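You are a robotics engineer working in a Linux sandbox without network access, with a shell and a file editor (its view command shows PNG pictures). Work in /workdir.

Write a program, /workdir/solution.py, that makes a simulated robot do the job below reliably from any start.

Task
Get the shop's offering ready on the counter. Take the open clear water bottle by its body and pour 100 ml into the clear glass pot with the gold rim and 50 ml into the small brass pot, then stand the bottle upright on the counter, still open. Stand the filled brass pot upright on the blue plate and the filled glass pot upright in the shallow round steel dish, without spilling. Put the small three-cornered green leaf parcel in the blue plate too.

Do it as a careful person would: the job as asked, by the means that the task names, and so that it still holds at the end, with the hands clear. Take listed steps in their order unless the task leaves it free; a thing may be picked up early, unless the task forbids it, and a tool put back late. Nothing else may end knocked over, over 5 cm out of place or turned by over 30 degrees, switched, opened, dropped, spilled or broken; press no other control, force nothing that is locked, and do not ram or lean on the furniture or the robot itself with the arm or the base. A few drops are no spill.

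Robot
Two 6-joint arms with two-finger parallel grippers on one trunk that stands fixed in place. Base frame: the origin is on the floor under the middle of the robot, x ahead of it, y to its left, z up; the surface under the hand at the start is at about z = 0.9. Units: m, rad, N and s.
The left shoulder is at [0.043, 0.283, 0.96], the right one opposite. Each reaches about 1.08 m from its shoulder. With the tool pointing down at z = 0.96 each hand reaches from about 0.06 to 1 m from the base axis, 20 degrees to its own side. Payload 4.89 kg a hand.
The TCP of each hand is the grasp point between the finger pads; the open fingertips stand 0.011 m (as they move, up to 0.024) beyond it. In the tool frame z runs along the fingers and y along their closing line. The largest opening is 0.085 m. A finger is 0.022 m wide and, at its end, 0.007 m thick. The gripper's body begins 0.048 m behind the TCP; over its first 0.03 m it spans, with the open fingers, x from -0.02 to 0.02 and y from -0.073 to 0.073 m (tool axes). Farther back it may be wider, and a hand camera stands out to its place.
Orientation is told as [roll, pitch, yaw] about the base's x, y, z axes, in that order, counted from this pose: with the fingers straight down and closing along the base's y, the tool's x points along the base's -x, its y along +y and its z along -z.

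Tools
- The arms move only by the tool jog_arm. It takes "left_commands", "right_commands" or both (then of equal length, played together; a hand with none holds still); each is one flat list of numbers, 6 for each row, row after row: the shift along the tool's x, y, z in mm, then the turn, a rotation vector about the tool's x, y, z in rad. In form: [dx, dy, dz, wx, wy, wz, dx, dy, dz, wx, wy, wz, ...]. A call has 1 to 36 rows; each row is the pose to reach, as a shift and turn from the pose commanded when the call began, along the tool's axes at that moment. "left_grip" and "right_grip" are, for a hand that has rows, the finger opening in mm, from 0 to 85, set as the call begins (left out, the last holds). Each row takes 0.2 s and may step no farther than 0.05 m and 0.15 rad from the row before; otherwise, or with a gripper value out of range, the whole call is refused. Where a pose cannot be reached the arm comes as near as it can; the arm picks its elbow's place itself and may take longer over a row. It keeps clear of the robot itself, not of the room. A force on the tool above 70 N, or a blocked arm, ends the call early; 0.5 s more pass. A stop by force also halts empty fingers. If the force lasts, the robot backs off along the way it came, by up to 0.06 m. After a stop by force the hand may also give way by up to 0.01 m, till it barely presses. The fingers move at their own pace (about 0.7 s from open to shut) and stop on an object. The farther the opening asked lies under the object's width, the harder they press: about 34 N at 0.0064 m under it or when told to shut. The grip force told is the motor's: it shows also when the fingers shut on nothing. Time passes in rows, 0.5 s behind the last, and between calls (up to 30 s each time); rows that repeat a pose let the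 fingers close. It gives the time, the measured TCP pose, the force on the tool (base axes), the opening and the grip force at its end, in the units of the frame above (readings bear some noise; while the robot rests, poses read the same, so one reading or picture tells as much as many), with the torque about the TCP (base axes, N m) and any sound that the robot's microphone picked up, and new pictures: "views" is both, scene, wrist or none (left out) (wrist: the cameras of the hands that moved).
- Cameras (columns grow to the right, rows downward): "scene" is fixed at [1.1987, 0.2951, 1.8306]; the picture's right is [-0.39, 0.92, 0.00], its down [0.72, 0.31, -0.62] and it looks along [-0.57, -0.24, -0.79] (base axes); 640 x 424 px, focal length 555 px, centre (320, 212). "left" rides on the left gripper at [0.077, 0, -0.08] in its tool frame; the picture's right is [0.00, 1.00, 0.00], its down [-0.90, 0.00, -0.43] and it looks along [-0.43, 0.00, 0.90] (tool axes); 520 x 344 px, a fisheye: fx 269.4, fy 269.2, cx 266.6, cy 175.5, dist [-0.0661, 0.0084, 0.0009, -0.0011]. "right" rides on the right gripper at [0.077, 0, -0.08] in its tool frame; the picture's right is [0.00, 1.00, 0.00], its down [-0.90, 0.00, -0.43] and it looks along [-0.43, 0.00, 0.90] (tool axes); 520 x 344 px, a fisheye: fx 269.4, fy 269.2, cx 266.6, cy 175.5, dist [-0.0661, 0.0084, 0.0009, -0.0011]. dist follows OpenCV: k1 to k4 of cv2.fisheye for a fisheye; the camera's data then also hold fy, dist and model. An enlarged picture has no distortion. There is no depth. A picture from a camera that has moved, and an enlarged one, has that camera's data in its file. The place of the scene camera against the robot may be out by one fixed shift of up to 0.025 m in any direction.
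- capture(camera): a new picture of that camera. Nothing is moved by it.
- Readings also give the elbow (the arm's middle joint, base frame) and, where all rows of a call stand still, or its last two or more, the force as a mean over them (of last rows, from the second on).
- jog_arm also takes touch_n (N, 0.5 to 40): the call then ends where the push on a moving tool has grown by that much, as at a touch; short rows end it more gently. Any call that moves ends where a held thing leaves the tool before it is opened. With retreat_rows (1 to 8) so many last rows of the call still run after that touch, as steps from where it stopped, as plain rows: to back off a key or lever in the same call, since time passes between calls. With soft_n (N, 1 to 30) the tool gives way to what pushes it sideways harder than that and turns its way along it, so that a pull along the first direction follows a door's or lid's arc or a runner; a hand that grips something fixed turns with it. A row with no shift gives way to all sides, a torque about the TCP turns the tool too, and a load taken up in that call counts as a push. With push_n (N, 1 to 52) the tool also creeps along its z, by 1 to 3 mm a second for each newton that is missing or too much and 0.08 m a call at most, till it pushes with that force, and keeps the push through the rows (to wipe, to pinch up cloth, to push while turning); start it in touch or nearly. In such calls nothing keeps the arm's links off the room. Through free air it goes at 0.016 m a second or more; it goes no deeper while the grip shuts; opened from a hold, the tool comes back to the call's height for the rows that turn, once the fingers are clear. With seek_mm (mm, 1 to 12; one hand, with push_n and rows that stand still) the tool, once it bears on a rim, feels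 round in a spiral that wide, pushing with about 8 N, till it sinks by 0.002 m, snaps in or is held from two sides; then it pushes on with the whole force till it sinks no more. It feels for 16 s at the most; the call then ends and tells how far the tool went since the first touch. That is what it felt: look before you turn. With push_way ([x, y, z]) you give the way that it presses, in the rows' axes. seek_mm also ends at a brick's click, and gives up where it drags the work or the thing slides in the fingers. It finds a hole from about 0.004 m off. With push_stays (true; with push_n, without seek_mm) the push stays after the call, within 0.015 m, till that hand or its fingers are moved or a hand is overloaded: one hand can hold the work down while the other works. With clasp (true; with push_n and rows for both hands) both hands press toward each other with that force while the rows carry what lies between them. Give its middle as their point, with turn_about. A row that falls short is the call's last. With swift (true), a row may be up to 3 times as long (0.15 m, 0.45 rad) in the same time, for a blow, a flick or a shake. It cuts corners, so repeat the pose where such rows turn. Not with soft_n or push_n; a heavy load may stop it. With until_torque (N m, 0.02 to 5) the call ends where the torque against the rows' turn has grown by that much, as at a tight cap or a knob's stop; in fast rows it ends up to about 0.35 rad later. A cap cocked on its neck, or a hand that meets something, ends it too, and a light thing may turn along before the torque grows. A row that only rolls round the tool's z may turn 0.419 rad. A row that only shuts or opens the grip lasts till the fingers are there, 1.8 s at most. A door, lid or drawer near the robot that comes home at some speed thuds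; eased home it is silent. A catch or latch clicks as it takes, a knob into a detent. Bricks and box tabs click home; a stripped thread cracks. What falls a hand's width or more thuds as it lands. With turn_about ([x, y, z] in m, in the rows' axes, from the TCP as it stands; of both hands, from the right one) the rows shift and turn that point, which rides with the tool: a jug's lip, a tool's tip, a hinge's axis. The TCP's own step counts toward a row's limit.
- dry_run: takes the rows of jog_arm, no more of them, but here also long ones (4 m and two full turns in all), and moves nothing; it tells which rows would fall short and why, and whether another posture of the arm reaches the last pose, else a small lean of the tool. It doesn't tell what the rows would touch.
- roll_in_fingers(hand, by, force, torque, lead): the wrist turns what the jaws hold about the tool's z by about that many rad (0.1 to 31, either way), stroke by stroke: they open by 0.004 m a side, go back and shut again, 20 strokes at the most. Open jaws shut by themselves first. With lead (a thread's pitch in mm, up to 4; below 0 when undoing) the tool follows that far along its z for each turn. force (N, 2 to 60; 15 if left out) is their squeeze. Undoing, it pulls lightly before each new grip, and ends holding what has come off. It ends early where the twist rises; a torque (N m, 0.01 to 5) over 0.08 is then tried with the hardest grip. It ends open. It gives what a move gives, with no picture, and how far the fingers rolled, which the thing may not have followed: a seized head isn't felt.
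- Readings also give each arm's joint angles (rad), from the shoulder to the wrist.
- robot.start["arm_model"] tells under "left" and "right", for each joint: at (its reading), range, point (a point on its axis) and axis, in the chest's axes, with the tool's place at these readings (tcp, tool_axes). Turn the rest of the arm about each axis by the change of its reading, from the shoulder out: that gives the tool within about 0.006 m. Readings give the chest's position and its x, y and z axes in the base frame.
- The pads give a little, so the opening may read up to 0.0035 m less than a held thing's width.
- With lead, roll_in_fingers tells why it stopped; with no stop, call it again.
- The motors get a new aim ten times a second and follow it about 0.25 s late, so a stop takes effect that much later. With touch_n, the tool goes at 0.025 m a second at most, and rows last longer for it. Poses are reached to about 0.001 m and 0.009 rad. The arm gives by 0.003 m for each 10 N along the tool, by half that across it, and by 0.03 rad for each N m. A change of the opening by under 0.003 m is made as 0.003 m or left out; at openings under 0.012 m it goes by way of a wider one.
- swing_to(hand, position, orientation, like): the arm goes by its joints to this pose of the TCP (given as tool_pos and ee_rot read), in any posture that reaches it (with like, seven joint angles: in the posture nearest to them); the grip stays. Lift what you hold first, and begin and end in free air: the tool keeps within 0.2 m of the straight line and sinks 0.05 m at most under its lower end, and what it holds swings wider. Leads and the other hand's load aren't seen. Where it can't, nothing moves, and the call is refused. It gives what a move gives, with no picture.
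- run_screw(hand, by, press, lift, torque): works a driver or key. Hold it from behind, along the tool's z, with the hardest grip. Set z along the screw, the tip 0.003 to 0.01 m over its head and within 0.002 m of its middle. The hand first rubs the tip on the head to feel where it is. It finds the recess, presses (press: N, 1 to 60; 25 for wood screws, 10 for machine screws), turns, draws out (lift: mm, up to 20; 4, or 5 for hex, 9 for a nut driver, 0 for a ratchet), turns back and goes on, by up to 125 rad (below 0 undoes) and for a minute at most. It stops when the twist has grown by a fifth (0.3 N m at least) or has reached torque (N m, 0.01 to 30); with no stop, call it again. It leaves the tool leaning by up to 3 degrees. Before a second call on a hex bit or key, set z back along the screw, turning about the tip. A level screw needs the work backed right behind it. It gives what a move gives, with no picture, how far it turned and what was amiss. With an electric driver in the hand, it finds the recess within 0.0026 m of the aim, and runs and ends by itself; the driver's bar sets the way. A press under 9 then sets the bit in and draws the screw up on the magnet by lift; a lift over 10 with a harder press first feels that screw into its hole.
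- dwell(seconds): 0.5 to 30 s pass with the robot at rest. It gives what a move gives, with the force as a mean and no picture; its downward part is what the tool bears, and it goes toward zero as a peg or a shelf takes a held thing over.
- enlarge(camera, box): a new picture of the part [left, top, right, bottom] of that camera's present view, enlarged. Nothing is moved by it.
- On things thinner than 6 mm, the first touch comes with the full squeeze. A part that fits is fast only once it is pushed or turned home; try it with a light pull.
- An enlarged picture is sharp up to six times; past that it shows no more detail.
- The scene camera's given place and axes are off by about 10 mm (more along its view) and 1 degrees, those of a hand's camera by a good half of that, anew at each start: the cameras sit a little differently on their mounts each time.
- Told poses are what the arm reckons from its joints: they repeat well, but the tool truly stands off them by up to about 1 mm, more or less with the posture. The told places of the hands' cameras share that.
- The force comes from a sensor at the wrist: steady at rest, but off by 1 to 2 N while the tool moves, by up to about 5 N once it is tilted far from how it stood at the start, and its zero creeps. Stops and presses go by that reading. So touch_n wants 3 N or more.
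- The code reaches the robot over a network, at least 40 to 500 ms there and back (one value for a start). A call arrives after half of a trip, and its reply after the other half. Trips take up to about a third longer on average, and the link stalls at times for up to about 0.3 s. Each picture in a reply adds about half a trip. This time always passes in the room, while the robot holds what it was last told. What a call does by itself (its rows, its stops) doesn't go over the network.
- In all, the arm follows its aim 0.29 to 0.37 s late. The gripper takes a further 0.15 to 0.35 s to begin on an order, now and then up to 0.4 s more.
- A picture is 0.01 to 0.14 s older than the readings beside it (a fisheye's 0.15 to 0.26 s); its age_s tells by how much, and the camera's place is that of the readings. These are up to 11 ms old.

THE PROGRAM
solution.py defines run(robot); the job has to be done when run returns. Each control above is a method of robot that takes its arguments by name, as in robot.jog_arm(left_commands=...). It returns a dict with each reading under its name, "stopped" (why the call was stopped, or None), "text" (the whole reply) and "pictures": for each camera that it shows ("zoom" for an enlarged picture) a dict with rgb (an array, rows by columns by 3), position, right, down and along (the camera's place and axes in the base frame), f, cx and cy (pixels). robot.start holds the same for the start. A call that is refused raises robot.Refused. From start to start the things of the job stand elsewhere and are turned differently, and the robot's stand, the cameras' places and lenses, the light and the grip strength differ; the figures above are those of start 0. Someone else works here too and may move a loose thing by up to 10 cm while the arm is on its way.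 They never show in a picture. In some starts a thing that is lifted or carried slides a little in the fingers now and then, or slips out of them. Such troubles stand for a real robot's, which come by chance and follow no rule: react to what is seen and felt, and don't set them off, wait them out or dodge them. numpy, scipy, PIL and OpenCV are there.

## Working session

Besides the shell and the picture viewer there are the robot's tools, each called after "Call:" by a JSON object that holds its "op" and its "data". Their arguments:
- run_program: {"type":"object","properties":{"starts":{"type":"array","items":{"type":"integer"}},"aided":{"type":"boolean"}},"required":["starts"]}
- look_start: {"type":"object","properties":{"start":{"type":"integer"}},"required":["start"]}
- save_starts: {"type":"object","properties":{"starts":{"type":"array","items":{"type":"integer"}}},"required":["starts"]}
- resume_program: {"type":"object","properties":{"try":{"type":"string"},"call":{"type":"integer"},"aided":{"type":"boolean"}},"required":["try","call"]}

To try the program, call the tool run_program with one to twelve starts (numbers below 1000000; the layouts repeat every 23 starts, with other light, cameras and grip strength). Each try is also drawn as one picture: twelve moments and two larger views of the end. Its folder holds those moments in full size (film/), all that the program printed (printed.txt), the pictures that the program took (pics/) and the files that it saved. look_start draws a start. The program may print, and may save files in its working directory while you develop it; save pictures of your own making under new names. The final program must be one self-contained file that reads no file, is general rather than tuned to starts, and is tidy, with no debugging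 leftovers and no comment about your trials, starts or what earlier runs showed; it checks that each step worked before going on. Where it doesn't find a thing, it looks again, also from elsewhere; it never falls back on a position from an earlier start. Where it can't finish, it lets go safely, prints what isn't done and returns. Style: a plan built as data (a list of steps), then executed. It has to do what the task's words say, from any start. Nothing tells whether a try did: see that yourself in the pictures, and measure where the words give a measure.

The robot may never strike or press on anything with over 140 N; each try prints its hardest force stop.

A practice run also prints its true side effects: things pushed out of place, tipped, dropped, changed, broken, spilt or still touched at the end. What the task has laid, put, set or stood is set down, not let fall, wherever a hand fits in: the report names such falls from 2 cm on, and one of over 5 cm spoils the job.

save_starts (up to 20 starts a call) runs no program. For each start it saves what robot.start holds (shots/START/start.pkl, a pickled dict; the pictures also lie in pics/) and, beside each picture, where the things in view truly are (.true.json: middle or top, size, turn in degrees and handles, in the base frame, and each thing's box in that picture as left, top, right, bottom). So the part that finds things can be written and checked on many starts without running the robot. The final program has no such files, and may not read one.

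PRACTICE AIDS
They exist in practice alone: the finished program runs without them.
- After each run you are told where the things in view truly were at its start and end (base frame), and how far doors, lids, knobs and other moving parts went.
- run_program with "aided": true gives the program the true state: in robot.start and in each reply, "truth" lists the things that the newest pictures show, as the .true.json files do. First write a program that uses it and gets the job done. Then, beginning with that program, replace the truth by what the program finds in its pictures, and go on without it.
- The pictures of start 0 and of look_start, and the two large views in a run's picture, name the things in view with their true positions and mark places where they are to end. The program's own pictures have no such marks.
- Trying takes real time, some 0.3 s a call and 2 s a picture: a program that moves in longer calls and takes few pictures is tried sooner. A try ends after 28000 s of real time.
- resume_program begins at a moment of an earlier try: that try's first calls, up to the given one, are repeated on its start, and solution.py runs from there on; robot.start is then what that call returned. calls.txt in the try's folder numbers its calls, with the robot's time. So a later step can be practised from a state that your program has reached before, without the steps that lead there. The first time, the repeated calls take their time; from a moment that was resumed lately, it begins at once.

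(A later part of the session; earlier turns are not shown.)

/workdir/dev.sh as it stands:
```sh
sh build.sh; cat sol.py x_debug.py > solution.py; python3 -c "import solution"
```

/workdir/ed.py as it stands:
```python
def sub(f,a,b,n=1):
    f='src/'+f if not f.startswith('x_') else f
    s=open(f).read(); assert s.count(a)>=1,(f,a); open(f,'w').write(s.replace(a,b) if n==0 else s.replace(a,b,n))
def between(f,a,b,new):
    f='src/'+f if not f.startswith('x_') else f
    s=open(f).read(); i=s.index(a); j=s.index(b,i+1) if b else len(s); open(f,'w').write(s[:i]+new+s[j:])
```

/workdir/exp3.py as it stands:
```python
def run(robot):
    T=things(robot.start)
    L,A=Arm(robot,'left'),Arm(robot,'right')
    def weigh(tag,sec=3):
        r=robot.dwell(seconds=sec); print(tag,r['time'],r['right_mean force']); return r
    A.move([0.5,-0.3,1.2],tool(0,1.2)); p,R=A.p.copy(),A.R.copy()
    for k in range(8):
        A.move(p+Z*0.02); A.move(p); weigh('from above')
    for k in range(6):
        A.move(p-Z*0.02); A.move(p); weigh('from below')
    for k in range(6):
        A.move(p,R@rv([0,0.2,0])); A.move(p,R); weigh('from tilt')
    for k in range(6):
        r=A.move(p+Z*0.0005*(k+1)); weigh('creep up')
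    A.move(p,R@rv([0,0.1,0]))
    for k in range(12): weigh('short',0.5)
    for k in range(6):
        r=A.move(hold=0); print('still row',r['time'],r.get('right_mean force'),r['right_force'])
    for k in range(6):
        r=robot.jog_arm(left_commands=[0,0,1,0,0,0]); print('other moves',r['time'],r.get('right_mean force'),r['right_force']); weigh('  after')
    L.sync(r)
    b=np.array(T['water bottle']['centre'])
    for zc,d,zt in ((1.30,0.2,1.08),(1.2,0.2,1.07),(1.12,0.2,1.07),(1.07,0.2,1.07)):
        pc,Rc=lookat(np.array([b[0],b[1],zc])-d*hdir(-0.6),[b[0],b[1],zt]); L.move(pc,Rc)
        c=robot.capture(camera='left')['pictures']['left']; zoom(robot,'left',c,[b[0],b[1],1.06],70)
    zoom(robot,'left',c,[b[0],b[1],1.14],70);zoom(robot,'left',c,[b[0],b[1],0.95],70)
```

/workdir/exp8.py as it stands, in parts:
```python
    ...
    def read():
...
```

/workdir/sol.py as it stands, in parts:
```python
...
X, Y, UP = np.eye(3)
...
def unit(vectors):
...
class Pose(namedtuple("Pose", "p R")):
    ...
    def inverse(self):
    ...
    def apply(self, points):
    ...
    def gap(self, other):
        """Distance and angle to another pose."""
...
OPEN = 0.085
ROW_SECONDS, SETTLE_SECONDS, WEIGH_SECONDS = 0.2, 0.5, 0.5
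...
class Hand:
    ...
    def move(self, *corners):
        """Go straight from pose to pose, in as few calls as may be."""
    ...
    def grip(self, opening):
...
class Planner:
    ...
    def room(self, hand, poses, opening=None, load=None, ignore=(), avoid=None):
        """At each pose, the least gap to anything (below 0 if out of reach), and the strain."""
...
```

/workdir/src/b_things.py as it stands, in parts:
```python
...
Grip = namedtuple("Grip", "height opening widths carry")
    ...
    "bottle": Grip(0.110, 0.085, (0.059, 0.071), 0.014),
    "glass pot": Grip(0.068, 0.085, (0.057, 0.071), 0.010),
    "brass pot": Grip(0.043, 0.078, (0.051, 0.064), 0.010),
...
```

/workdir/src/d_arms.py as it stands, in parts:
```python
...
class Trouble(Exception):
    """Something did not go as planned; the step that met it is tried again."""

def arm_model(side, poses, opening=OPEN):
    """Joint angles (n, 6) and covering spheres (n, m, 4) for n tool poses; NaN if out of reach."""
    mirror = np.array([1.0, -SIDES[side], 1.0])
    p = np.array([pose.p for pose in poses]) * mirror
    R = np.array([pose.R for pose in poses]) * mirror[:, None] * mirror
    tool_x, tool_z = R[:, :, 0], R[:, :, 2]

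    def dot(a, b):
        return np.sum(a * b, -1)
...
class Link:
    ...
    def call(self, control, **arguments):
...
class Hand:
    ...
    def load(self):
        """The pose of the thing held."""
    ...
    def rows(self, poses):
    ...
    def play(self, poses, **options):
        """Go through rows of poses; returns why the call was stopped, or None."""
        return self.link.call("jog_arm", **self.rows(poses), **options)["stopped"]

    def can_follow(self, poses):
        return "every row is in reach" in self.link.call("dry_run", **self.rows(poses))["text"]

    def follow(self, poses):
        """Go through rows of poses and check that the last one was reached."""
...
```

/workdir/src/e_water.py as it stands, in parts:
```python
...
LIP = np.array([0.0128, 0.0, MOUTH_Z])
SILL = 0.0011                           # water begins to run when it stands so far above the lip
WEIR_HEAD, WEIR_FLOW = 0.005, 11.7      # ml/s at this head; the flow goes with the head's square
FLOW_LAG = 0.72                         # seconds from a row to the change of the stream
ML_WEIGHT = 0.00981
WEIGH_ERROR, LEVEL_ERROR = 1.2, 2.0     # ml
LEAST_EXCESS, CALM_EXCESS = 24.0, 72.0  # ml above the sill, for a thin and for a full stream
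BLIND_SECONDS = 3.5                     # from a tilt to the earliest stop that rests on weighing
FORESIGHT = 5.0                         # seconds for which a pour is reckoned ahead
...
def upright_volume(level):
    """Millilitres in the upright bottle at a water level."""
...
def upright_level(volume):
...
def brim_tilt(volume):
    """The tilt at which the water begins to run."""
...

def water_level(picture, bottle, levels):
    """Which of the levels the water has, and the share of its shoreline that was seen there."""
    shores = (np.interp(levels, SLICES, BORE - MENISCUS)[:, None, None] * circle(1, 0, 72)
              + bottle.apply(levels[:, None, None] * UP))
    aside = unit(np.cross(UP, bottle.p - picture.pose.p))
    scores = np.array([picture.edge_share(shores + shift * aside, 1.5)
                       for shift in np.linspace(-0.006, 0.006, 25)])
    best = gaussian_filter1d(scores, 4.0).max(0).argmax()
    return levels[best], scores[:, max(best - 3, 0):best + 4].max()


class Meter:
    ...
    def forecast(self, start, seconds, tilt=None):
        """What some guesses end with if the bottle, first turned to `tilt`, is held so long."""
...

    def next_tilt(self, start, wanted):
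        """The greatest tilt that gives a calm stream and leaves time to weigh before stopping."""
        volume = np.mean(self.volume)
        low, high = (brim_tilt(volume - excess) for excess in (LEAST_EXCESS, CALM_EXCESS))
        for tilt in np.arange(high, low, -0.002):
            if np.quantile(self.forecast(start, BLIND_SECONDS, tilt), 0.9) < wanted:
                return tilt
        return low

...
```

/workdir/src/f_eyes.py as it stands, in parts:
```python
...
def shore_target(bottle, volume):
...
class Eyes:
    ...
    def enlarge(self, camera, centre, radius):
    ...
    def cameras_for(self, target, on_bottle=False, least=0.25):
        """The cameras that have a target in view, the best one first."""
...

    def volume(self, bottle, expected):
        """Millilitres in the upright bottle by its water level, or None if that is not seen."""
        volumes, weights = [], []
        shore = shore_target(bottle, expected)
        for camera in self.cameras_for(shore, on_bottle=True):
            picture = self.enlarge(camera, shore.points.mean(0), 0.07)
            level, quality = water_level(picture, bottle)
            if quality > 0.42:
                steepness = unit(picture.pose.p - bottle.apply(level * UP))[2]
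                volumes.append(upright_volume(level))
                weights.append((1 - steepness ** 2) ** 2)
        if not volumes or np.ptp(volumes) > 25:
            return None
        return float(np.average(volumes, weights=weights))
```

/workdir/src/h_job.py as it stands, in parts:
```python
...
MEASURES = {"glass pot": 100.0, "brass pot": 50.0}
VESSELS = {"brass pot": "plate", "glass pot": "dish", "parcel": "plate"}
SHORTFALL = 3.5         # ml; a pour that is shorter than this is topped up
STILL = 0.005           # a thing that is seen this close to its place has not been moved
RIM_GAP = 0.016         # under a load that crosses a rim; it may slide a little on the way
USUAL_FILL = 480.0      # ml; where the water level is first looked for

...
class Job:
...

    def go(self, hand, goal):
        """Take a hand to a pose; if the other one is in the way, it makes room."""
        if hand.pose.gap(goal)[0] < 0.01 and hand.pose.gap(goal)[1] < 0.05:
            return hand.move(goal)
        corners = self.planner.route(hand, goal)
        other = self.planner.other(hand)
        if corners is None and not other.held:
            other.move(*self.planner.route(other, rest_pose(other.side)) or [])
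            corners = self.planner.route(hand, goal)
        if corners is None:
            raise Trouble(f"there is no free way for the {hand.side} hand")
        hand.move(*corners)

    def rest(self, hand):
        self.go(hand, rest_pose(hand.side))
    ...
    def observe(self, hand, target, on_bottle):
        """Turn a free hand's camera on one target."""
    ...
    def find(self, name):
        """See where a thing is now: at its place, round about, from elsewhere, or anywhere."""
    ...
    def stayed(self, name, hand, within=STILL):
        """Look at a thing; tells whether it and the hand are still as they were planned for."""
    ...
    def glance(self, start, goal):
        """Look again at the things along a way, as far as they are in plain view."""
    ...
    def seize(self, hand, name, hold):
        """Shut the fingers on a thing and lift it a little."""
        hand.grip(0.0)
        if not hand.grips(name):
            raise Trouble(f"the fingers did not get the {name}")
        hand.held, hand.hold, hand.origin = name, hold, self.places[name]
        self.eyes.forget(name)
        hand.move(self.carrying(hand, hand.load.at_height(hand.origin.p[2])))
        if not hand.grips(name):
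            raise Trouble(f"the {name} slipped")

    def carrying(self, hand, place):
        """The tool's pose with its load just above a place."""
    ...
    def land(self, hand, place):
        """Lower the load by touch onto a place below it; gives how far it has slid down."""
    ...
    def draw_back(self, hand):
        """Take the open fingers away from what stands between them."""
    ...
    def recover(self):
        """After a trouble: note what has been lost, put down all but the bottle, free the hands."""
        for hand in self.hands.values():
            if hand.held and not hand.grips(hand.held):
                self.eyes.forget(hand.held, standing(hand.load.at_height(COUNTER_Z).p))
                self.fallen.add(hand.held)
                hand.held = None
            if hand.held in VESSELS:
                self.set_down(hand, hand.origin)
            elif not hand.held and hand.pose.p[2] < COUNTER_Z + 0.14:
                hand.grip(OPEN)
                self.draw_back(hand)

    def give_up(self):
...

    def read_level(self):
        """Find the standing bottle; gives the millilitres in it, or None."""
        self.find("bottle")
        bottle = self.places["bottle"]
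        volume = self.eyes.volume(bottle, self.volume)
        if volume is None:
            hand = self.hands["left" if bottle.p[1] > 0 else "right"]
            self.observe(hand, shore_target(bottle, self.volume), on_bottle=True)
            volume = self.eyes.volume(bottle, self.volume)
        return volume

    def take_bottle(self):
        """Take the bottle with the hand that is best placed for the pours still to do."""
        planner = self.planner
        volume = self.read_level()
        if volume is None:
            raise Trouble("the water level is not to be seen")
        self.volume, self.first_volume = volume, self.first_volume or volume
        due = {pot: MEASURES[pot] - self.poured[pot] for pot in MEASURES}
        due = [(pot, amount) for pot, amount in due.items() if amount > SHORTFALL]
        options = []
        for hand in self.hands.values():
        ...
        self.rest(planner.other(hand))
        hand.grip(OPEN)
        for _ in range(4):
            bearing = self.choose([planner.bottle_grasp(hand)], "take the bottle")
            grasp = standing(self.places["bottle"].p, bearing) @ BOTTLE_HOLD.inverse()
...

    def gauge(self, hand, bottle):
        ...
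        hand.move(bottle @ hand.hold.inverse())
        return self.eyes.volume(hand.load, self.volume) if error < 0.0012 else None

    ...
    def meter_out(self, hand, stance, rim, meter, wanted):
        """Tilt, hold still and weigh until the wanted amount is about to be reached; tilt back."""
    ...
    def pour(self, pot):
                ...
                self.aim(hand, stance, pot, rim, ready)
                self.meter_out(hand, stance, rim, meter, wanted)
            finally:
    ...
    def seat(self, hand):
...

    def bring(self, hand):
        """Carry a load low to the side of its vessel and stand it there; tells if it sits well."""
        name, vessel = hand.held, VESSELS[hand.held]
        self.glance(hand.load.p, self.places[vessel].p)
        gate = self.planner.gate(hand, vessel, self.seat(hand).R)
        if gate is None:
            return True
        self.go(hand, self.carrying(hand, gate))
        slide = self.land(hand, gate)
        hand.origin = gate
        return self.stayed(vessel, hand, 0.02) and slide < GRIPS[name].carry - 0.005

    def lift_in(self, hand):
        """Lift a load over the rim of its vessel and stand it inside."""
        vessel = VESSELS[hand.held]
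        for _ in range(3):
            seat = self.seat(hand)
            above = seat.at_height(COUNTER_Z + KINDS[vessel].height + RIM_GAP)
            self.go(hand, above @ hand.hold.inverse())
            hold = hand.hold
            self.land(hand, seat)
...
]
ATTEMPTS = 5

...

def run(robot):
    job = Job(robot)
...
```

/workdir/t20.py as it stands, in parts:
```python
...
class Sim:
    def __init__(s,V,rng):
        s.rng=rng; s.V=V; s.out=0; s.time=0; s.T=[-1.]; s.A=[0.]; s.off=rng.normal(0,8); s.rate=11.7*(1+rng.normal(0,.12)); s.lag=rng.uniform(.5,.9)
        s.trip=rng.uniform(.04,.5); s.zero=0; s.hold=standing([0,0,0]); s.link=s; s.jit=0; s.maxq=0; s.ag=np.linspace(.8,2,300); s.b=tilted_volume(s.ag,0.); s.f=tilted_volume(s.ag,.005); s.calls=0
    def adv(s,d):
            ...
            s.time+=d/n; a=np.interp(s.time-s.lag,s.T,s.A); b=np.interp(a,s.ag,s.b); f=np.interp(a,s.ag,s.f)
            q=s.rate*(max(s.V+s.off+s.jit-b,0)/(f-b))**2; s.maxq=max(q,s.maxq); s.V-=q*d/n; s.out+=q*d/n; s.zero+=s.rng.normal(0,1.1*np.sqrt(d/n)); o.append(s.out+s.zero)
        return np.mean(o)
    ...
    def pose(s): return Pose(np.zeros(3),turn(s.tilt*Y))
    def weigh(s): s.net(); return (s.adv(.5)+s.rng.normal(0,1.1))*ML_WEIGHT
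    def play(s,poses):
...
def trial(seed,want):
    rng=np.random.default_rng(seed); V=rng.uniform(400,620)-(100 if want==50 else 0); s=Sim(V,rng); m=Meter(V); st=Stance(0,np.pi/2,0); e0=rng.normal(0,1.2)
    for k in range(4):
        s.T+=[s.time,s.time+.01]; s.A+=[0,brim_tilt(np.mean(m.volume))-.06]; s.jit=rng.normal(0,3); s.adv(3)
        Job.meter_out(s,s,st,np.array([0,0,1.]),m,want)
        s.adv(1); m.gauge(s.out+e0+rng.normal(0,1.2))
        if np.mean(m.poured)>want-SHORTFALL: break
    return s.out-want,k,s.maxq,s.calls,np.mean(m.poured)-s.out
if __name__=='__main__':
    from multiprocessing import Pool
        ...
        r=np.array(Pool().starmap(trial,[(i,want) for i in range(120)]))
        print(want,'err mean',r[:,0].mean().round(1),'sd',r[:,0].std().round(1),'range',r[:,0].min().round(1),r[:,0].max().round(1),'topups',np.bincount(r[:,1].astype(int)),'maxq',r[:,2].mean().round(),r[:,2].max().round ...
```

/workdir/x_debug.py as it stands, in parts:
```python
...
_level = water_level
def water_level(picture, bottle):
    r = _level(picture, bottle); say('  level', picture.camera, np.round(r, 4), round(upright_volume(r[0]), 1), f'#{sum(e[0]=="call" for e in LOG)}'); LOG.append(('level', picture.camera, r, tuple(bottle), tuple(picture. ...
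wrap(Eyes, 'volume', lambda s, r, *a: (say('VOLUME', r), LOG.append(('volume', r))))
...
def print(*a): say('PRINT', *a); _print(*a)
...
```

```bash
cd /workdir && python3 - <<'E'
from ed import *
sub('e_water.py','SILL = 0.0011 ','SILL = 0.0015 ')
sub('e_water.py','0.005, 11.7 ','0.005, 14.0 ')
sub('e_water.py','FLOW_LAG = 0.72 ','FLOW_LAG = 0.55 ')
sub('e_water.py','24.0, 72.0','20.0, 70.0')
between('e_water.py','    def next_tilt(',None,'''    def dose(self, wanted):
        """How much is to have been poured after the next dose.

        Too much cannot be taken back, and long doses err most, so they leave some for the next one.
        """
        return wanted - 0.5 - 0.3 * max(wanted - np.mean(self.poured) - 18.0, 0.0)

    def next_tilt(self, start, wanted):
        """The greatest tilt that gives a calm stream and leaves time to weigh before stopping."""
        volume = np.mean(self.volume)
        low, high = (brim_tilt(volume - excess) for excess in (LEAST_EXCESS, CALM_EXCESS))
        for tilt in np.arange(high, low, -0.002):
            if np.quantile(self.forecast(start, BLIND_SECONDS, tilt), 0.9) < wanted:
                return tilt
        return low

    def seconds_left(self, start, wanted):
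        """For how long the bottle is yet to be held as it is."""
        for seconds in np.arange(0.0, FORESIGHT, ROW_SECONDS):
            if np.mean(self.forecast(start, seconds + ROW_SECONDS / 2)) > wanted:
                return seconds
        return FORESIGHT

''')
between('f_eyes.py','    def volume(',None,'''    def volume(self, bottle, expected, doubt):
        """Millilitres in the upright bottle by its water level, or None if that is not seen."""
        volumes, weights = [], []
        shore = shore_target(bottle, expected)
        levels = np.arange(upright_level(expected - doubt), upright_level(expected + doubt), 0.0002)
        for camera in self.cameras_for(shore, on_bottle=True):
            picture = self.enlarge(camera, shore.points.mean(0), 0.07)
            level, quality = water_level(picture, bottle, levels)
            if quality > 0.44:
                steepness = unit(picture.pose.p - bottle.apply(level * UP))[2]
                volumes.append(upright_volume(level))
                weights.append((1 - steepness ** 2) ** 2)
        if not volumes or np.ptp(volumes) > 25:
            return None
        return float(np.average(volumes, weights=weights))
''')
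sub('h_job.py','SHORTFALL = 3.5 ','SHORTFALL = 2.5 ')
sub('h_job.py','USUAL_FILL = 480.0      # ml; where the water level is first looked for','USUAL_FILL = 500.0      # ml; where the water level is first looked for')
between('h_job.py','    def read_level(','    def take_bottle(','''    def read_level(self):
        """Find the standing bottle; gives the millilitres in it, or None."""
        self.find("bottle")
        bottle, doubt = self.places["bottle"], 120.0 if self.first_volume else 250.0
        volume = self.eyes.volume(bottle, self.volume, doubt)
        if volume is None:
            hand = self.hands["left" if bottle.p[1] > 0 else "right"]
            self.observe(hand, shore_target(bottle, self.volume), on_bottle=True)
            volume = self.eyes.volume(bottle, self.volume, doubt)
        return volume

''')
sub('h_job.py','self.eyes.volume(hand.load, self.volume) if','self.eyes.volume(hand.load, self.volume, 70.0) if')
sub('h_job.py','''        for _ in range(4):
            ready =''','''        for _ in range(6):
            ready =''')
sub('h_job.py','self.meter_out(hand, stance, rim, meter, wanted)','self.meter_out(hand, stance, rim, meter, meter.dose(wanted))')
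sub('b_things.py','Grip(0.068,','Grip(0.070,')
sub('x_debug.py','def water_level(picture, bottle):\n    r = _level(picture, bottle)','def water_level(picture, bottle, levels):\n    r = _level(picture, bottle, levels)')
E
sh build.sh
python3 - <<'E'
s=open('t20.py').read()
s=s.replace('s.rate=11.7*','s.rate=14.3*').replace('s.lag=rng.uniform(.5,.9)','s.lag=rng.uniform(.4,.8)').replace('for k in range(4):','for k in range(6):').replace('m,want)\n','m,m.dose(want))\n')
s=s.replace('s.zero+=s.rng.normal(0,1.1*np.sqrt(d/n))','s.zero+=s.rng.normal(0,s.creep*np.sqrt(d/n))').replace('s.zero=0;','s.zero=0; s.creep=rng.choice([1.1,1.5,3.]);').replace('s.rng.normal(0,1.1))','s.rng.normal(0,s.creep))')
s=s.replace("s.adv(1); m.gauge","s.adv(1); first=s.out if k==0 else first; m.gauge").replace("np.mean(m.poured)-s.out\n","np.mean(m.poured)-s.out,first\n").replace("'est sd',","'first',r[:,5].mean().round(1),r[:,5].std().round(1),'est sd',")
open('t20.py','w').write(s)
E
time python3 t20.py
```

```text
100 err mean -0.0 sd 3.1 range -5.3 10.9 topups [ 2 50 58  8  1  1] maxq 13.0 25.0 calls 38.0 first 75.4 10.0 est sd 1.5
50 err mean 0.6 sd 4.3 range -5.3 21.4 topups [11 78 24  5  2] maxq 12.0 23.0 calls 28.0 first 40.2 7.4 est sd 1.5
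real	2m16.272s
user	4m14.946s
sys	0m0.992s
```

```bash
cd /workdir && python3 - <<'E'
from ed import *
sub('e_water.py','''        return wanted - 0.5 - 0.3 * max(wanted - np.mean(self.poured) - 18.0, 0.0)
''','''        return wanted - np.interp(wanted - np.mean(self.poured), DOSES, RESERVES)
''')
sub('e_water.py','BLIND_SECONDS = ','''DOSES = (0.0, 22.0, 50.0, 100.0)        # ml still missing
RESERVES = (0.5, 1.5, 14.0, 21.0)       # and how much of that is left for the next dose
BLIND_SECONDS = ''')
sub('e_water.py','WEIGH_ERROR, LEVEL_ERROR = 1.2, 2.0 ','WEIGH_ERROR, LEVEL_ERROR = 1.5, 2.0 ')

# slips
sub('d_arms.py','''def arm_model(''','''class Slip(Trouble):
    """A load has left the fingers, which is no reason to plan differently."""


def arm_model(''')
sub('d_arms.py','''        """Go through rows of poses; returns why the call was stopped, or None."""
        return self.link.call("jog_arm", **self.rows(poses), **options)["stopped"]
''','''        """Go through rows of poses; returns why the call was stopped, or None."""
        stopped = self.link.call("jog_arm", **self.rows(poses), **options)["stopped"]
        if stopped and "left the tool" in stopped:
            self.link.call("dwell", seconds=1.0)
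            raise Slip(f"the {self.held} has slipped out of the fingers")
        return stopped
''')
sub('h_job.py','''            raise Trouble(f"the {name} slipped")''','''            raise Slip(f"the {name} has slipped out of the fingers")''')
between('h_job.py','    def bring(','    def lift_in(','''    def bring(self, hand):
        """Carry a load low to the side of its vessel; tells whether it may go on from there.

        A pot is stood down there, to feel whether it has slid and to keep it safe meanwhile.
        """
        name, vessel = hand.held, VESSELS[hand.held]
        self.glance(hand.load.p, self.places[vessel].p)
        gate = self.planner.gate(hand, vessel, self.seat(hand).R)
        if gate is None:
            return True
        self.go(hand, self.carrying(hand, gate))
        hand.origin = gate
        if name not in MEASURES:
            self.find(vessel)
            return True
        slide = self.land(hand, gate)
        return self.stayed(vessel, hand, 0.02) and slide < MOST_SLIDE

''')
sub('h_job.py','RIM_GAP = ','MOST_SLIDE = 0.006      # a pot that has slid farther in the fingers is taken anew\nRIM_GAP = ')
between('h_job.py','ATTEMPTS = 5','def run(','''ATTEMPTS = 9


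def carry_out(job, step):
    """Run a step, and again after each trouble; tells whether it worked."""
    job.planner.whim = 0.0
    for attempt in range(ATTEMPTS):
        try:
            if attempt:
                job.recover()
            step.action(job, *step.arguments)
            return True
        except Trouble as trouble:
            print(f"{step.title}: {trouble}")
            if not isinstance(trouble, Slip):
                job.planner.whim = min(job.planner.whim + 1.0, 3.0)
    return False


''')
E
sh build.sh; time python3 t20.py; sh lg.sh 014_start0 380 470 | cut -c1-150; python3 t23.py 014_start0 405 418 glass | cut -c1-300
```

```text
100 err mean -0.3 sd 3.4 range -5.0 18.3 topups [ 3 65 43  9] maxq 13.0 25.0 calls 38.0 first 79.6 9.2 est sd 1.6
50 err mean 0.6 sd 4.7 range -5.1 24.6 topups [ 7 83 24  5  0  1] maxq 12.0 23.0 calls 24.0 first 37.1 7.7 est sd 1.5
 403.0 SEIZED right glass pot 0.0628 33.6
 414.5 STOP stopped in row 5 (right hand): the held thing left the tool; the commanded pose is now the measured one
 414.5 PRINT stand the glass pot in the dish: stopped in row 5 (right hand): the held thing left the tool; the commanded pose is now the measured one
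 419.6 SEARCH ['glass pot'] missing []
 444.7 SEIZED right glass pot 0.0635 33.2
 462.4 STEP put the parcel in the plate
297 407.3 jog_arm right 7 [ 13.37 -35.82  -1.33   0.     0.     0.26] None pos [0.6801, -0.2595, 0.9848] F [0.3, 0.7, -1.8] M [-0.08, 0.07, 0.0] w 0.0628 33.5 None  [('glass', [0.679, -0.26, 0.947], 0)]
298 408.7 jog_arm right 2 [ 0.06  0.13 -0.2   0.    0.   -0.  ] None pos [0.68, -0.2598, 0.9853] F [0.3, 0.8, -1.8] M [-0.1, 0.05, -0.01] w 0.0628 33.0 None  [('glass', [0.679, -0.26, 0.947], 0)]
299 enlarge right
300 enlarge left
301 enlarge scene
303 412.5 jog_arm right 4 [  0.09   0.   -30.     0.     0.     0.  ] None pos [0.6797, -0.2593, 1.015] F [0.5, 0.2, -1.9] M [-0.01, 0.07, -0.02] w 0.0628 33.5 None  [('glass', [0.678, -0.259, 0.977], 0)]
304 414.5 jog_arm right 8 [  11.82 -125.48   -0.26   -0.     -0.      0.  ] None pos [0.6707, -0.3491, 1.0155] F [0.4, 0.3, 0.5] M [-0.04, 0.07, 0.0] w 0.0 21.9 stopped in row 5 (right hand): the held thing left the tool; the commanded pose is now the measured one  [('glass', [0.698, -0.216, 0.944],
305 417.6 jog_arm right 4 [0. 0. 0. 0. 0. 0.] 85.0 pos [0.6708, -0.3492, 1.0155] F [0.5, 0.4, 0.7] M [-0.06, 0.08, 0.0] w 0.0853 0.0 None  [('glass', [0.693, -0.269, 0.934], 0)]
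real	2m2.401s
user	3m58.020s
sys	0m0.901s
```

```bash
cd /workdir && python3 - <<'E'
from ed import *
sub('h_job.py','''    def go(self, hand, goal):
        """Take a hand to a pose; if the other one is in the way, it makes room."""
        if hand.pose.gap(goal)[0] < 0.01 and hand.pose.gap(goal)[1] < 0.05:
            return hand.move(goal)
''','''    def go(self, hand, goal, *onward):
        """Take a hand to a pose, and straight onward; if the other is in the way, it makes room."""
        if hand.pose.gap(goal)[0] < 0.01 and hand.pose.gap(goal)[1] < 0.05:
            return hand.move(goal, *onward)
''')
sub('h_job.py','''hand")
        hand.move(*corners)
''','''hand")
        hand.move(*corners, *onward)
''')
sub('h_job.py','''            self.go(hand, above @ hand.hold.inverse())
''','''            self.go(hand, above @ hand.hold.inverse(), self.carrying(hand, seat))
''')
sub('h_job.py','''                hand.grip(OPEN)
                self.draw_back(hand)
''','''                hand.grip(hand.opening + 0.02)
                self.draw_back(hand)
''')
E
sh dev.sh; time python3 t22.py 0 22 2>&1 | tail -30 | cut -c1-150
```

```text
  0           ok t 198 cpu  5 jrate 1.3 lift [14, 14, 14, 23] r-15,90,0 r-15,90,0 r15,90,0 r15,90,0
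  1           ok t 204 cpu  4 jrate 1.4 lift [44, 14, 14, 23] r0,90,0 r0,90,0 r30,90,0 r30,90,0
  2           ok t 201 cpu  4 jrate 1.7 lift [14, 14, 14, 23] r-15,90,0 r-15,90,0 r15,90,0 r15,90,0
  3           ok t 202 cpu  5 jrate 1.4 lift [14, 14, 14, 23] r-15,90,0 r-15,90,0 r30,90,0 r30,90,0
  4           ok t 197 cpu  3 jrate 1.5 lift [14, 14, 14, 23] r-15,90,0 r-15,90,0 r30,90,0 r30,90,0
  5           ok t 195 cpu  5 jrate 1.5 lift [44, 14, 14, 23] l-15,-90,0 l-15,-90,0 l-15,-90,0 l-15,-90,0
  6           ok t 198 cpu  3 jrate 1.5 lift [14, 14, 14, 23] r-15,90,0 r-15,90,0 r45,90,0 r45,90,0
  7           ok t 194 cpu  4 jrate 1.3 lift [14, 14, 14, 23] l-45,-90,0 l-45,-90,0 l0,-90,0 l0,-90,0
  8           ok t 194 cpu  5 jrate 1.5 lift [14, 14, 14, 23] r0,90,0 r0,90,0 r45,90,0 r45,90,0
  9           ok t 209 cpu  6 jrate 1.2 lift [44, 14, 14, 23] r15,90,0 r15,90,0 r15,90,0 r15,90,0
 10           ok t 204 cpu  5 jrate 1.4 lift [14, 14, 14, 23] r0,90,0 r0,90,0 r15,90,0 r15,90,0
 11           ok t 196 cpu  5 jrate 1.5 lift [14, 14, 14, 23] r-15,90,0 r-15,90,0 r30,90,0 r30,90,0
 12           ok t 199 cpu  5 jrate 1.3 lift [14, 14, 14, 23] l-45,-90,0 l-45,-90,0 l-15,-90,0 l-15,-90,0
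 13           ok t 199 cpu  5 jrate 1.5 lift [14, 14, 14, 23] r0,90,0 r0,90,0 r30,90,0 r30,90,0
 14           ok t 197 cpu  5 jrate 1.5 lift [14, 14, 14, 23] r-15,90,0 r-15,90,0 r30,90,0 r30,90,0
 15           ok t 201 cpu  5 jrate 1.3 lift [44, 14, 14, 23] l-45,-90,0 l-45,-90,0 l0,-90,0 l0,-90,0
 16           ok t 196 cpu  5 jrate 1.6 lift [14, 14, 14, 23] r-15,90,0 r-15,90,0 r30,90,0 r30,90,0
 17           ok t 201 cpu  4 jrate 1.4 lift [14, 14, 14, 23] r0,90,0 r0,90,0 r30,90,0 r30,90,0
 18           ok t 199 cpu  5 jrate 1.2 lift [14, 14, 14, 23] l-30,-82,0 l-30,-82,0 l-30,-90,0 l-30,-90,0
 19           ok t 200 cpu  4 jrate 1.5 lift [14, 14, 14, 23] l-15,-90,0 l-15,-90,0 l-15,-90,0 l-15,-90,0
 20           ok t 193 cpu  5 jrate 1.3 lift [14, 14, 14, 23] l-15,-90,0 l-15,-90,0 l0,-90,18 l0,-90,18
 21           ok t 194 cpu  5 jrate 1.2 lift [14, 14, 14, 23] r15,90,0 r15,90,0 r15,90,0 r15,90,0
real	0m53.959s
user	1m39.901s
sys	0m3.714s
```

Call:
{"op": "run_program", "data": {"starts": [1011,1012,1013,1014,1015,1016,1017,1018,1019,1020]}}

```text
start 1011: the program ran to its end; ended at 423 s after 369 calls; force stops 0; side effects: none; picture: runs/018_start1011/film.png
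truly, at the start (base frame, m): water bottle middle [0.655, -0.033, 1.041], turned 92.0 degrees; glass pot middle [0.74, -0.212, 0.934], turned 137.0 degrees; brass pot middle [0.688, 0.115, 0.93], turned 74.0 degrees; counter top top [0.823, 0.1, 0.9], turned -90.0 degrees; blue plate middle [0.582, 0.431, 0.913], turned 14.0 degrees; parts dish middle [0.664, -0.401, 0.911], turned 28.0 degrees; leaf parcel middle [0.554, 0.184, 0.91], turned -89.0 degrees
truly, at the end (base frame, m): water bottle middle [0.629, -0.058, 1.041], turned 110.0 degrees; glass pot middle [0.663, -0.402, 0.938], turned 123.0 degrees; brass pot middle [0.58, 0.465, 0.934], turned 103.0 degrees; counter top top [0.823, 0.1, 0.9], turned -90.0 degrees; blue plate middle [0.582, 0.431, 0.913], turned 14.0 degrees; parts dish middle [0.664, -0.401, 0.911], turned 28.0 degrees; leaf parcel middle [0.565, 0.393, 0.914], turned -45.0 degrees
truly, parts that move: large silver reel bail turns from 0 (shut) to 118 (open) degrees: -0 at the start, -0 to -0 on the way, -0 at the end; large silver reel rotor turns from 0 (shut) to 360 (open) degrees: 0 at the start, 0 to 0 on the way, 0 at the end; medium silver reel rotor turns from 0 (shut) to 360 (open) degrees: -0 at the start, -0 to -0 on the way, -0 at the end; small silver reel rotor turns from 0 (shut) to 360 (open) degrees: -0 at the start, -0 to -0 on the way, -0 at the end; small silver reel bail turns from 0 (shut) to 118 (open) degrees: -0 at the start, -0 to -0 on the way, -0 at the end; medium silver reel crank turns from 0 (shut) to 360 (open) degrees: -0 at the start, -0 to -0 on the way, -0 at the end; small silver reel crank turns from 0 (shut) to 360 (open) degrees: -0 at the start, -0 to -0 on the way, -0 at the end; bronze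 reel rotor turns from 0 (shut) to 360 (open) degrees: -0 at the start, -0 to -0 on the way, -0 at the end
Poured: 114 ml into the glass pot, 50 ml into the brass pot
The bottle holds 163 ml less than before
Done

start 1012: the program ran to its end; ended at 498 s after 375 calls; force stops 0; side effects: none; picture: runs/018_start1012/film.png
truly, at the start (base frame, m): water bottle middle [0.647, 0.05, 1.041], turned -74.0 degrees; glass pot middle [0.683, -0.223, 0.934], turned 20.0 degrees; brass pot middle [0.74, 0.186, 0.93], turned 148.0 degrees; counter top top [0.823, 0.05, 0.9], turned -90.0 degrees; blue plate middle [0.714, 0.422, 0.913], turned -95.0 degrees; parts dish middle [0.668, -0.387, 0.911], turned -117.0 degrees; leaf parcel middle [0.533, 0.241, 0.91], turned 128.0 degrees
truly, at the end (base frame, m): water bottle middle [0.677, -0.011, 1.041], turned -72.0 degrees; glass pot middle [0.667, -0.389, 0.938], turned 3.0 degrees; brass pot middle [0.732, 0.451, 0.934], turned 162.0 degrees; counter top top [0.823, 0.05, 0.9], turned -90.0 degrees; blue plate middle [0.714, 0.422, 0.913], turned -95.0 degrees; parts dish middle [0.668, -0.387, 0.911], turned -117.0 degrees; leaf parcel middle [0.705, 0.395, 0.916], turned -149.0 degrees
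truly, parts that move: large silver reel bail turns from 0 (shut) to 118 (open) degrees: -0 at the start, -0 to -0 on the way, -0 at the end; large silver reel rotor turns from 0 (shut) to 360 (open) degrees: 0 at the start, 0 to 0 on the way, 0 at the end; medium silver reel rotor turns from 0 (shut) to 360 (open) degrees: -0 at the start, -0 to -0 on the way, -0 at the end; medium silver reel bail turns from 0 (shut) to 118 (open) degrees: -0 at the start, -0 to -0 on the way, -0 at the end; bronze reel bail turns from 0 (shut) to 118 (open) degrees: -0 at the start, -0 to -0 on the way, -0 at the end; bronze reel rotor turns from 0 (shut) to 360 (open) degrees: -0 at the start, -0 to -0 on the way, -0 at the end; medium silver reel crank turns from 0 (shut) to 360 (open) degrees: -0 at the start, -0 to -0 on the way, -0 at the end; small silver reel rotor turns from 0 (shut) to 360 (open) degrees: -0 at the start, -0 to -0 on the way, -0 at the end
Poured: 101 ml into the glass pot, 50 ml into the brass pot
The bottle holds 151 ml less than before
Done

start 1013: the program ran to its end; ended at 411 s after 356 calls; force stops 0; side effects: none; picture: runs/018_start1013/film.png
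truly, at the start (base frame, m): water bottle middle [0.494, -0.121, 1.041], turned 88.0 degrees; glass pot middle [0.491, -0.231, 0.934], turned -35.0 degrees; brass pot middle [0.599, 0.112, 0.93], turned 82.0 degrees; counter top top [0.773, 0.0, 0.9], turned -90.0 degrees; blue plate middle [0.62, 0.364, 0.913], turned -163.0 degrees; parts dish middle [0.607, -0.424, 0.911], turned 74.0 degrees; leaf parcel middle [0.706, 0.122, 0.91], turned 8.0 degrees
truly, at the end (base frame, m): water bottle middle [0.652, -0.133, 1.041], turned 150.0 degrees; glass pot middle [0.607, -0.425, 0.938], turned -66.0 degrees; brass pot middle [0.6, 0.393, 0.934], turned 112.0 degrees; counter top top [0.773, 0.0, 0.9], turned -90.0 degrees; blue plate middle [0.62, 0.364, 0.913], turned -163.0 degrees; parts dish middle [0.607, -0.424, 0.911], turned 74.0 degrees; leaf parcel middle [0.624, 0.317, 0.916], turned -13.0 degrees
truly, parts that move: bronze reel bail turns from 0 (shut) to 118 (open) degrees: -0 at the start, -0 to -0 on the way, -0 at the end; bronze reel rotor turns from 0 (shut) to 360 (open) degrees: -0 at the start, -0 to -0 on the way, -0 at the end; small silver reel bail turns from 0 (shut) to 118 (open) degrees: -0 at the start, -0 to -0 on the way, -0 at the end; small silver reel rotor turns from 0 (shut) to 360 (open) degrees: -0 at the start, -0 to -0 on the way, -0 at the end; large silver reel bail turns from 0 (shut) to 118 (open) degrees: -0 at the start, -0 to -0 on the way, -0 at the end; large silver reel rotor turns from 0 (shut) to 360 (open) degrees: 0 at the start, 0 to 0 on the way, 0 at the end; medium silver reel rotor turns from 0 (shut) to 360 (open) degrees: -0 at the start, -0 to -0 on the way, -0 at the end; medium silver reel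 crank turns from 0 (shut) to 360 (open) degrees: -0 at the start, -0 to -0 on the way, -0 at the end
Poured: 104 ml into the glass pot, 48 ml into the brass pot
The bottle holds 155 ml less than before
Done

start 1014: the program ran to its end; ended at 493 s after 399 calls; force stops 0; side effects: none; picture: runs/018_start1014/film.png
truly, at the start (base frame, m): water bottle middle [0.543, -0.002, 1.041], turned 173.0 degrees; glass pot middle [0.533, -0.242, 0.934], turned -41.0 degrees; brass pot middle [0.753, 0.095, 0.93], turned 36.0 degrees; counter top top [0.773, 0.0, 0.9], turned -90.0 degrees; blue plate middle [0.559, 0.374, 0.913], turned 3.0 degrees; parts dish middle [0.623, -0.421, 0.911], turned 71.0 degrees; leaf parcel middle [0.459, 0.134, 0.91], turned -122.0 degrees
truly, at the end (base frame, m): water bottle middle [0.581, -0.036, 1.041], turned -175.0 degrees; glass pot middle [0.622, -0.421, 0.938], turned -54.0 degrees; brass pot middle [0.577, 0.406, 0.934], turned 35.0 degrees; counter top top [0.773, 0.0, 0.9], turned -90.0 degrees; blue plate middle [0.559, 0.374, 0.913], turned 3.0 degrees; parts dish middle [0.623, -0.421, 0.911], turned 71.0 degrees; leaf parcel middle [0.539, 0.341, 0.914], turned -54.0 degrees
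truly, parts that move: bronze reel bail turns from 0 (shut) to 118 (open) degrees: -0 at the start, -0 to -0 on the way, -0 at the end; bronze reel rotor turns from 0 (shut) to 360 (open) degrees: -0 at the start, -0 to -0 on the way, -0 at the end; small silver reel bail turns from 0 (shut) to 118 (open) degrees: -0 at the start, -0 to -0 on the way, -0 at the end; small silver reel rotor turns from 0 (shut) to 360 (open) degrees: -0 at the start, -0 to -0 on the way, -0 at the end; large silver reel bail turns from 0 (shut) to 118 (open) degrees: -0 at the start, -0 to -0 on the way, -0 at the end; medium silver reel rotor turns from 0 (shut) to 360 (open) degrees: -0 at the start, -0 to -0 on the way, -0 at the end; medium silver reel bail turns from 0 (shut) to 118 (open) degrees: -0 at the start, -0 to -0 on the way, -0 at the end; medium silver reel crank turns from 0 (shut) to 360 (open) degrees: -0 at the start, -0 to -0 on the way, -0 at the end
Poured: 98 ml into the glass pot, 50 ml into the brass pot
The bottle holds 147 ml less than before
put the parcel in the plate: the parcel has slipped out of the fingers
Done

start 1015: the program ran to its end; ended at 470 s after 382 calls; force stops 0; side effects: none; picture: runs/018_start1015/film.png
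truly, at the start (base frame, m): water bottle middle [0.552, -0.114, 1.041], turned -130.0 degrees; glass pot middle [0.632, -0.298, 0.934], turned -61.0 degrees; brass pot middle [0.495, 0.079, 0.93], turned -51.0 degrees; counter top top [0.823, 0.05, 0.9], turned -90.0 degrees; blue plate middle [0.573, 0.516, 0.913], turned 94.0 degrees; parts dish middle [0.632, -0.461, 0.911], turned 49.0 degrees; leaf parcel middle [0.751, 0.199, 0.91], turned -77.0 degrees
truly, at the end (base frame, m): water bottle middle [0.628, -0.084, 1.041], turned -72.0 degrees; glass pot middle [0.632, -0.461, 0.938], turned -77.0 degrees; brass pot middle [0.553, 0.545, 0.934], turned 9.0 degrees; counter top top [0.823, 0.05, 0.9], turned -90.0 degrees; blue plate middle [0.573, 0.516, 0.913], turned 94.0 degrees; parts dish middle [0.632, -0.461, 0.911], turned 49.0 degrees; leaf parcel middle [0.576, 0.47, 0.916], turned -14.0 degrees
truly, parts that move: large silver reel bail turns from 0 (shut) to 118 (open) degrees: -0 at the start, -0 to -0 on the way, -0 at the end; large silver reel rotor turns from 0 (shut) to 360 (open) degrees: 0 at the start, 0 to 0 on the way, 0 at the end; small silver reel rotor turns from 0 (shut) to 360 (open) degrees: -0 at the start, -0 to -0 on the way, -0 at the end; small silver reel crank turns from 0 (shut) to 360 (open) degrees: -0 at the start, -0 to -0 on the way, -0 at the end; small silver reel bail turns from 0 (shut) to 118 (open) degrees: -0 at the start, -0 to -0 on the way, -0 at the end; bronze reel rotor turns from 0 (shut) to 360 (open) degrees: -0 at the start, -0 to -0 on the way, -0 at the end; bronze reel crank turns from 0 (shut) to 360 (open) degrees: -0 at the start, -0 to -0 on the way, -0 at the end; bronze reel bail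 turns from 0 (shut) to 118 (open) degrees: -0 at the start, -0 to -0 on the way, -0 at the end
Poured: 98 ml into the glass pot, 49 ml into the brass pot
The bottle holds 152 ml less than before
put the parcel in the plate: the parcel has slipped out of the fingers
Done

start 1016: the program ran to its end; ended at 477 s after 350 calls; force stops 0; side effects: none; picture: runs/018_start1016/film.png
truly, at the start (base frame, m): water bottle middle [0.626, -0.056, 1.041], turned -102.0 degrees; glass pot middle [0.619, -0.241, 0.934], turned -140.0 degrees; brass pot middle [0.682, 0.168, 0.93], turned -157.0 degrees; counter top top [0.823, 0.05, 0.9], turned -90.0 degrees; blue plate middle [0.611, 0.571, 0.913], turned 66.0 degrees; parts dish middle [0.635, -0.52, 0.911], turned -58.0 degrees; leaf parcel middle [0.502, 0.282, 0.91], turned 131.0 degrees
truly, at the end (base frame, m): water bottle middle [0.605, -0.035, 1.041], turned -72.0 degrees; glass pot middle [0.634, -0.522, 0.938], turned -170.0 degrees; brass pot middle [0.628, 0.599, 0.934], turned -127.0 degrees; counter top top [0.823, 0.05, 0.9], turned -90.0 degrees; blue plate middle [0.611, 0.571, 0.913], turned 66.0 degrees; parts dish middle [0.635, -0.52, 0.911], turned -58.0 degrees; leaf parcel middle [0.597, 0.54, 0.917], turned -148.0 degrees
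truly, parts that move: large silver reel bail turns from 0 (shut) to 118 (open) degrees: -0 at the start, -0 to -0 on the way, -0 at the end; large silver reel rotor turns from 0 (shut) to 360 (open) degrees: 0 at the start, 0 to 0 on the way, 0 at the end; small silver reel rotor turns from 0 (shut) to 360 (open) degrees: -0 at the start, -0 to -0 on the way, -0 at the end; small silver reel bail turns from 0 (shut) to 118 (open) degrees: -0 at the start, -0 to -0 on the way, -0 at the end; small silver reel crank turns from 0 (shut) to 360 (open) degrees: -0 at the start, -0 to -0 on the way, -0 at the end; medium silver reel rotor turns from 0 (shut) to 360 (open) degrees: -0 at the start, -0 to -0 on the way, -0 at the end; medium silver reel crank turns from 0 (shut) to 360 (open) degrees: -0 at the start, -0 to -0 on the way, -0 at the end; bronze reel rotor turns from 0 (shut) to 360 (open) degrees: -0 at the start, -0 to -0 on the way, -0 at the end
Poured: 99 ml into the glass pot, 49 ml into the brass pot
The bottle holds 154 ml less than before
Done

start 1017: the program ran to its end; ended at 412 s after 335 calls; force stops 0; side effects: none; picture: runs/018_start1017/film.png
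truly, at the start (base frame, m): water bottle middle [0.562, -0.026, 1.041], turned 93.0 degrees; glass pot middle [0.596, -0.141, 0.934], turned -150.0 degrees; brass pot middle [0.684, 0.163, 0.93], turned -9.0 degrees; counter top top [0.823, 0.1, 0.9], turned -90.0 degrees; blue plate middle [0.662, 0.4, 0.913], turned 116.0 degrees; parts dish middle [0.64, -0.316, 0.911], turned 167.0 degrees; leaf parcel middle [0.552, 0.106, 0.91], turned -143.0 degrees
truly, at the end (base frame, m): water bottle middle [0.722, -0.057, 1.041], turned 77.0 degrees; glass pot middle [0.639, -0.317, 0.938], turned -165.0 degrees; brass pot middle [0.663, 0.437, 0.934], turned 6.0 degrees; counter top top [0.823, 0.1, 0.9], turned -90.0 degrees; blue plate middle [0.662, 0.4, 0.913], turned 116.0 degrees; parts dish middle [0.64, -0.316, 0.911], turned 167.0 degrees; leaf parcel middle [0.645, 0.374, 0.917], turned -132.0 degrees
truly, parts that move: large silver reel bail turns from 0 (shut) to 118 (open) degrees: -0 at the start, -0 to -0 on the way, -0 at the end; large silver reel rotor turns from 0 (shut) to 360 (open) degrees: 0 at the start, 0 to 0 on the way, 0 at the end; medium silver reel rotor turns from 0 (shut) to 360 (open) degrees: -0 at the start, -0 to -0 on the way, -0 at the end; small silver reel rotor turns from 0 (shut) to 360 (open) degrees: -0 at the start, -0 to -0 on the way, -0 at the end; medium silver reel crank turns from 0 (shut) to 360 (open) degrees: -0 at the start, -0 to -0 on the way, -0 at the end; medium silver reel anti-reverse switch turns from -22 (shut) to 22 (open) degrees: -22 at the start, -22 to -22 on the way, -22 at the end; small silver reel bail turns from 0 (shut) to 118 (open) degrees: -0 at the start, -0 to -0 on the way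, -0 at the end; bronze reel rotor turns from 0 (shut) to 360 (open) degrees: -0 at the start, -0 to -0 on the way, -0 at the end
Poured: 99 ml into the glass pot, 49 ml into the brass pot
The bottle holds 148 ml less than before
Done

start 1018: the program ran to its end; ended at 523 s after 341 calls; force stops 0; side effects: none; picture: runs/018_start1018/film.png
truly, at the start (base frame, m): water bottle middle [0.682, -0.088, 1.041], turned -32.0 degrees; glass pot middle [0.686, -0.226, 0.934], turned 160.0 degrees; brass pot middle [0.651, 0.077, 0.93], turned 113.0 degrees; counter top top [0.823, 0.05, 0.9], turned -90.0 degrees; blue plate middle [0.681, 0.415, 0.913], turned 119.0 degrees; parts dish middle [0.619, -0.575, 0.911], turned 106.0 degrees; leaf parcel middle [0.507, 0.161, 0.91], turned -82.0 degrees
truly, at the end (base frame, m): water bottle middle [0.629, -0.083, 1.041], turned 15.0 degrees; glass pot middle [0.619, -0.576, 0.938], turned 130.0 degrees; brass pot middle [0.7, 0.446, 0.934], turned 143.0 degrees; counter top top [0.823, 0.05, 0.9], turned -90.0 degrees; blue plate middle [0.681, 0.415, 0.913], turned 119.0 degrees; parts dish middle [0.619, -0.575, 0.911], turned 106.0 degrees; leaf parcel middle [0.65, 0.392, 0.914], turned -68.0 degrees
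truly, parts that move: large silver reel bail turns from 0 (shut) to 118 (open) degrees: -0 at the start, -0 to -0 on the way, -0 at the end; large silver reel rotor turns from 0 (shut) to 360 (open) degrees: 0 at the start, 0 to 0 on the way, 0 at the end; medium silver reel rotor turns from 0 (shut) to 360 (open) degrees: -0 at the start, -0 to -0 on the way, -0 at the end; medium silver reel crank turns from 0 (shut) to 360 (open) degrees: -0 at the start, -0 to -0 on the way, -0 at the end; medium silver reel anti-reverse switch turns from -22 (shut) to 22 (open) degrees: -22 at the start, -22 to -22 on the way, -22 at the end; small silver reel rotor turns from 0 (shut) to 360 (open) degrees: -0 at the start, -0 to -0 on the way, -0 at the end; small silver reel anti-reverse switch turns from -22 (shut) to 22 (open) degrees: -22 at the start, -22 to -22 on the way, -22 at the end; small silver reel crank turns from 0 (shut) to 360 (open) degrees: -0 at the start, -0 to -0 on the way, -0 at the end
Poured: 99 ml into the glass pot, 48 ml into the brass pot
The bottle holds 150 ml less than before
Done

start 1019: the program ran to its end; ended at 460 s after 342 calls; force stops 0; side effects: none; picture: runs/018_start1019/film.png
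truly, at the start (base frame, m): water bottle middle [0.614, -0.035, 1.041], turned 31.0 degrees; glass pot middle [0.643, -0.185, 0.934], turned 12.0 degrees; brass pot middle [0.757, 0.189, 0.93], turned 174.0 degrees; counter top top [0.823, 0.05, 0.9], turned -90.0 degrees; blue plate middle [0.6, 0.567, 0.913], turned -119.0 degrees; parts dish middle [0.582, -0.383, 0.911], turned -22.0 degrees; leaf parcel middle [0.595, 0.354, 0.91], turned 17.0 degrees; bottle cap middle [0.77, -0.05, 0.908], turned -90.0 degrees
truly, at the end (base frame, m): water bottle middle [0.604, 0.035, 1.041], turned 42.0 degrees; glass pot middle [0.582, -0.384, 0.938], turned -1.0 degrees; brass pot middle [0.6, 0.6, 0.934], turned -170.0 degrees; counter top top [0.823, 0.05, 0.9], turned -90.0 degrees; blue plate middle [0.6, 0.567, 0.913], turned -119.0 degrees; parts dish middle [0.582, -0.383, 0.911], turned -22.0 degrees; leaf parcel middle [0.599, 0.53, 0.914], turned -25.0 degrees
truly, parts that move: large silver reel bail turns from 0 (shut) to 118 (open) degrees: -0 at the start, -0 to -0 on the way, -0 at the end; medium silver reel rotor turns from 0 (shut) to 360 (open) degrees: -0 at the start, -0 to -0 on the way, -0 at the end; large silver reel rotor turns from 0 (shut) to 360 (open) degrees: 0 at the start, 0 to 0 on the way, 0 at the end; small silver reel rotor turns from 0 (shut) to 360 (open) degrees: -0 at the start, -0 to -0 on the way, -0 at the end; medium silver reel crank turns from 0 (shut) to 360 (open) degrees: -0 at the start, -0 to -0 on the way, -0 at the end; small silver reel crank turns from 0 (shut) to 360 (open) degrees: -0 at the start, -0 to -0 on the way, -0 at the end; small silver reel bail turns from 0 (shut) to 118 (open) degrees: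 -0 at the start, -0 to -0 on the way, -0 at the end; bronze reel rotor turns from 0 (shut) to 360 (open) degrees: -0 at the start, -0 to -0 on the way, -0 at the end
Poured: 99 ml into the glass pot, 55 ml into the brass pot
The bottle holds 161 ml less than before
Done

start 1020: the program ran to its end; ended at 426 s after 383 calls; force stops 0; side effects: none; picture: runs/018_start1020/film.png
truly, at the start (base frame, m): water bottle middle [0.51, -0.036, 1.041], turned 40.0 degrees; glass pot middle [0.48, -0.206, 0.934], turned -166.0 degrees; brass pot middle [0.671, 0.139, 0.93], turned 135.0 degrees; counter top top [0.773, 0.05, 0.9], turned -90.0 degrees; blue plate middle [0.544, 0.408, 0.913], turned 137.0 degrees; parts dish middle [0.611, -0.238, 0.911], turned 1.0 degrees; leaf parcel middle [0.468, 0.112, 0.91], turned -76.0 degrees
truly, at the end (base frame, m): water bottle middle [0.629, -0.06, 1.041], turned 27.0 degrees; glass pot middle [0.61, -0.237, 0.938], turned 178.0 degrees; brass pot middle [0.543, 0.444, 0.934], turned 162.0 degrees; counter top top [0.773, 0.05, 0.9], turned -90.0 degrees; blue plate middle [0.544, 0.408, 0.913], turned 137.0 degrees; parts dish middle [0.611, -0.238, 0.911], turned 1.0 degrees; leaf parcel middle [0.525, 0.373, 0.914], turned -44.0 degrees
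truly, parts that move: small silver reel rotor turns from 0 (shut) to 360 (open) degrees: -0 at the start, -0 to -0 on the way, -0 at the end; small silver reel bail turns from 0 (shut) to 118 (open) degrees: -0 at the start, -0 to -0 on the way, -0 at the end; bronze reel bail turns from 0 (shut) to 118 (open) degrees: -0 at the start, -0 to -0 on the way, -0 at the end; large silver reel bail turns from 0 (shut) to 118 (open) degrees: -0 at the start, -0 to -0 on the way, -0 at the end; large silver reel rotor turns from 0 (shut) to 360 (open) degrees: 0 at the start, 0 to 0 on the way, 0 at the end; large silver reel anti-reverse switch turns from -22 (shut) to 22 (open) degrees: -22 at the start, -22 to -22 on the way, -22 at the end; medium silver reel rotor turns from 0 (shut) to 360 (open) degrees: -0 at the start, -0 to -0 on the way, -0 at the end; medium silver reel crank turns from 0 (shut) to 360 (open) degrees: -0 at the start, -0 to -0 on the way, -0 at the end
Poured: 99 ml into the glass pot, 49 ml into the brass pot
The bottle holds 152 ml less than before
Done
```

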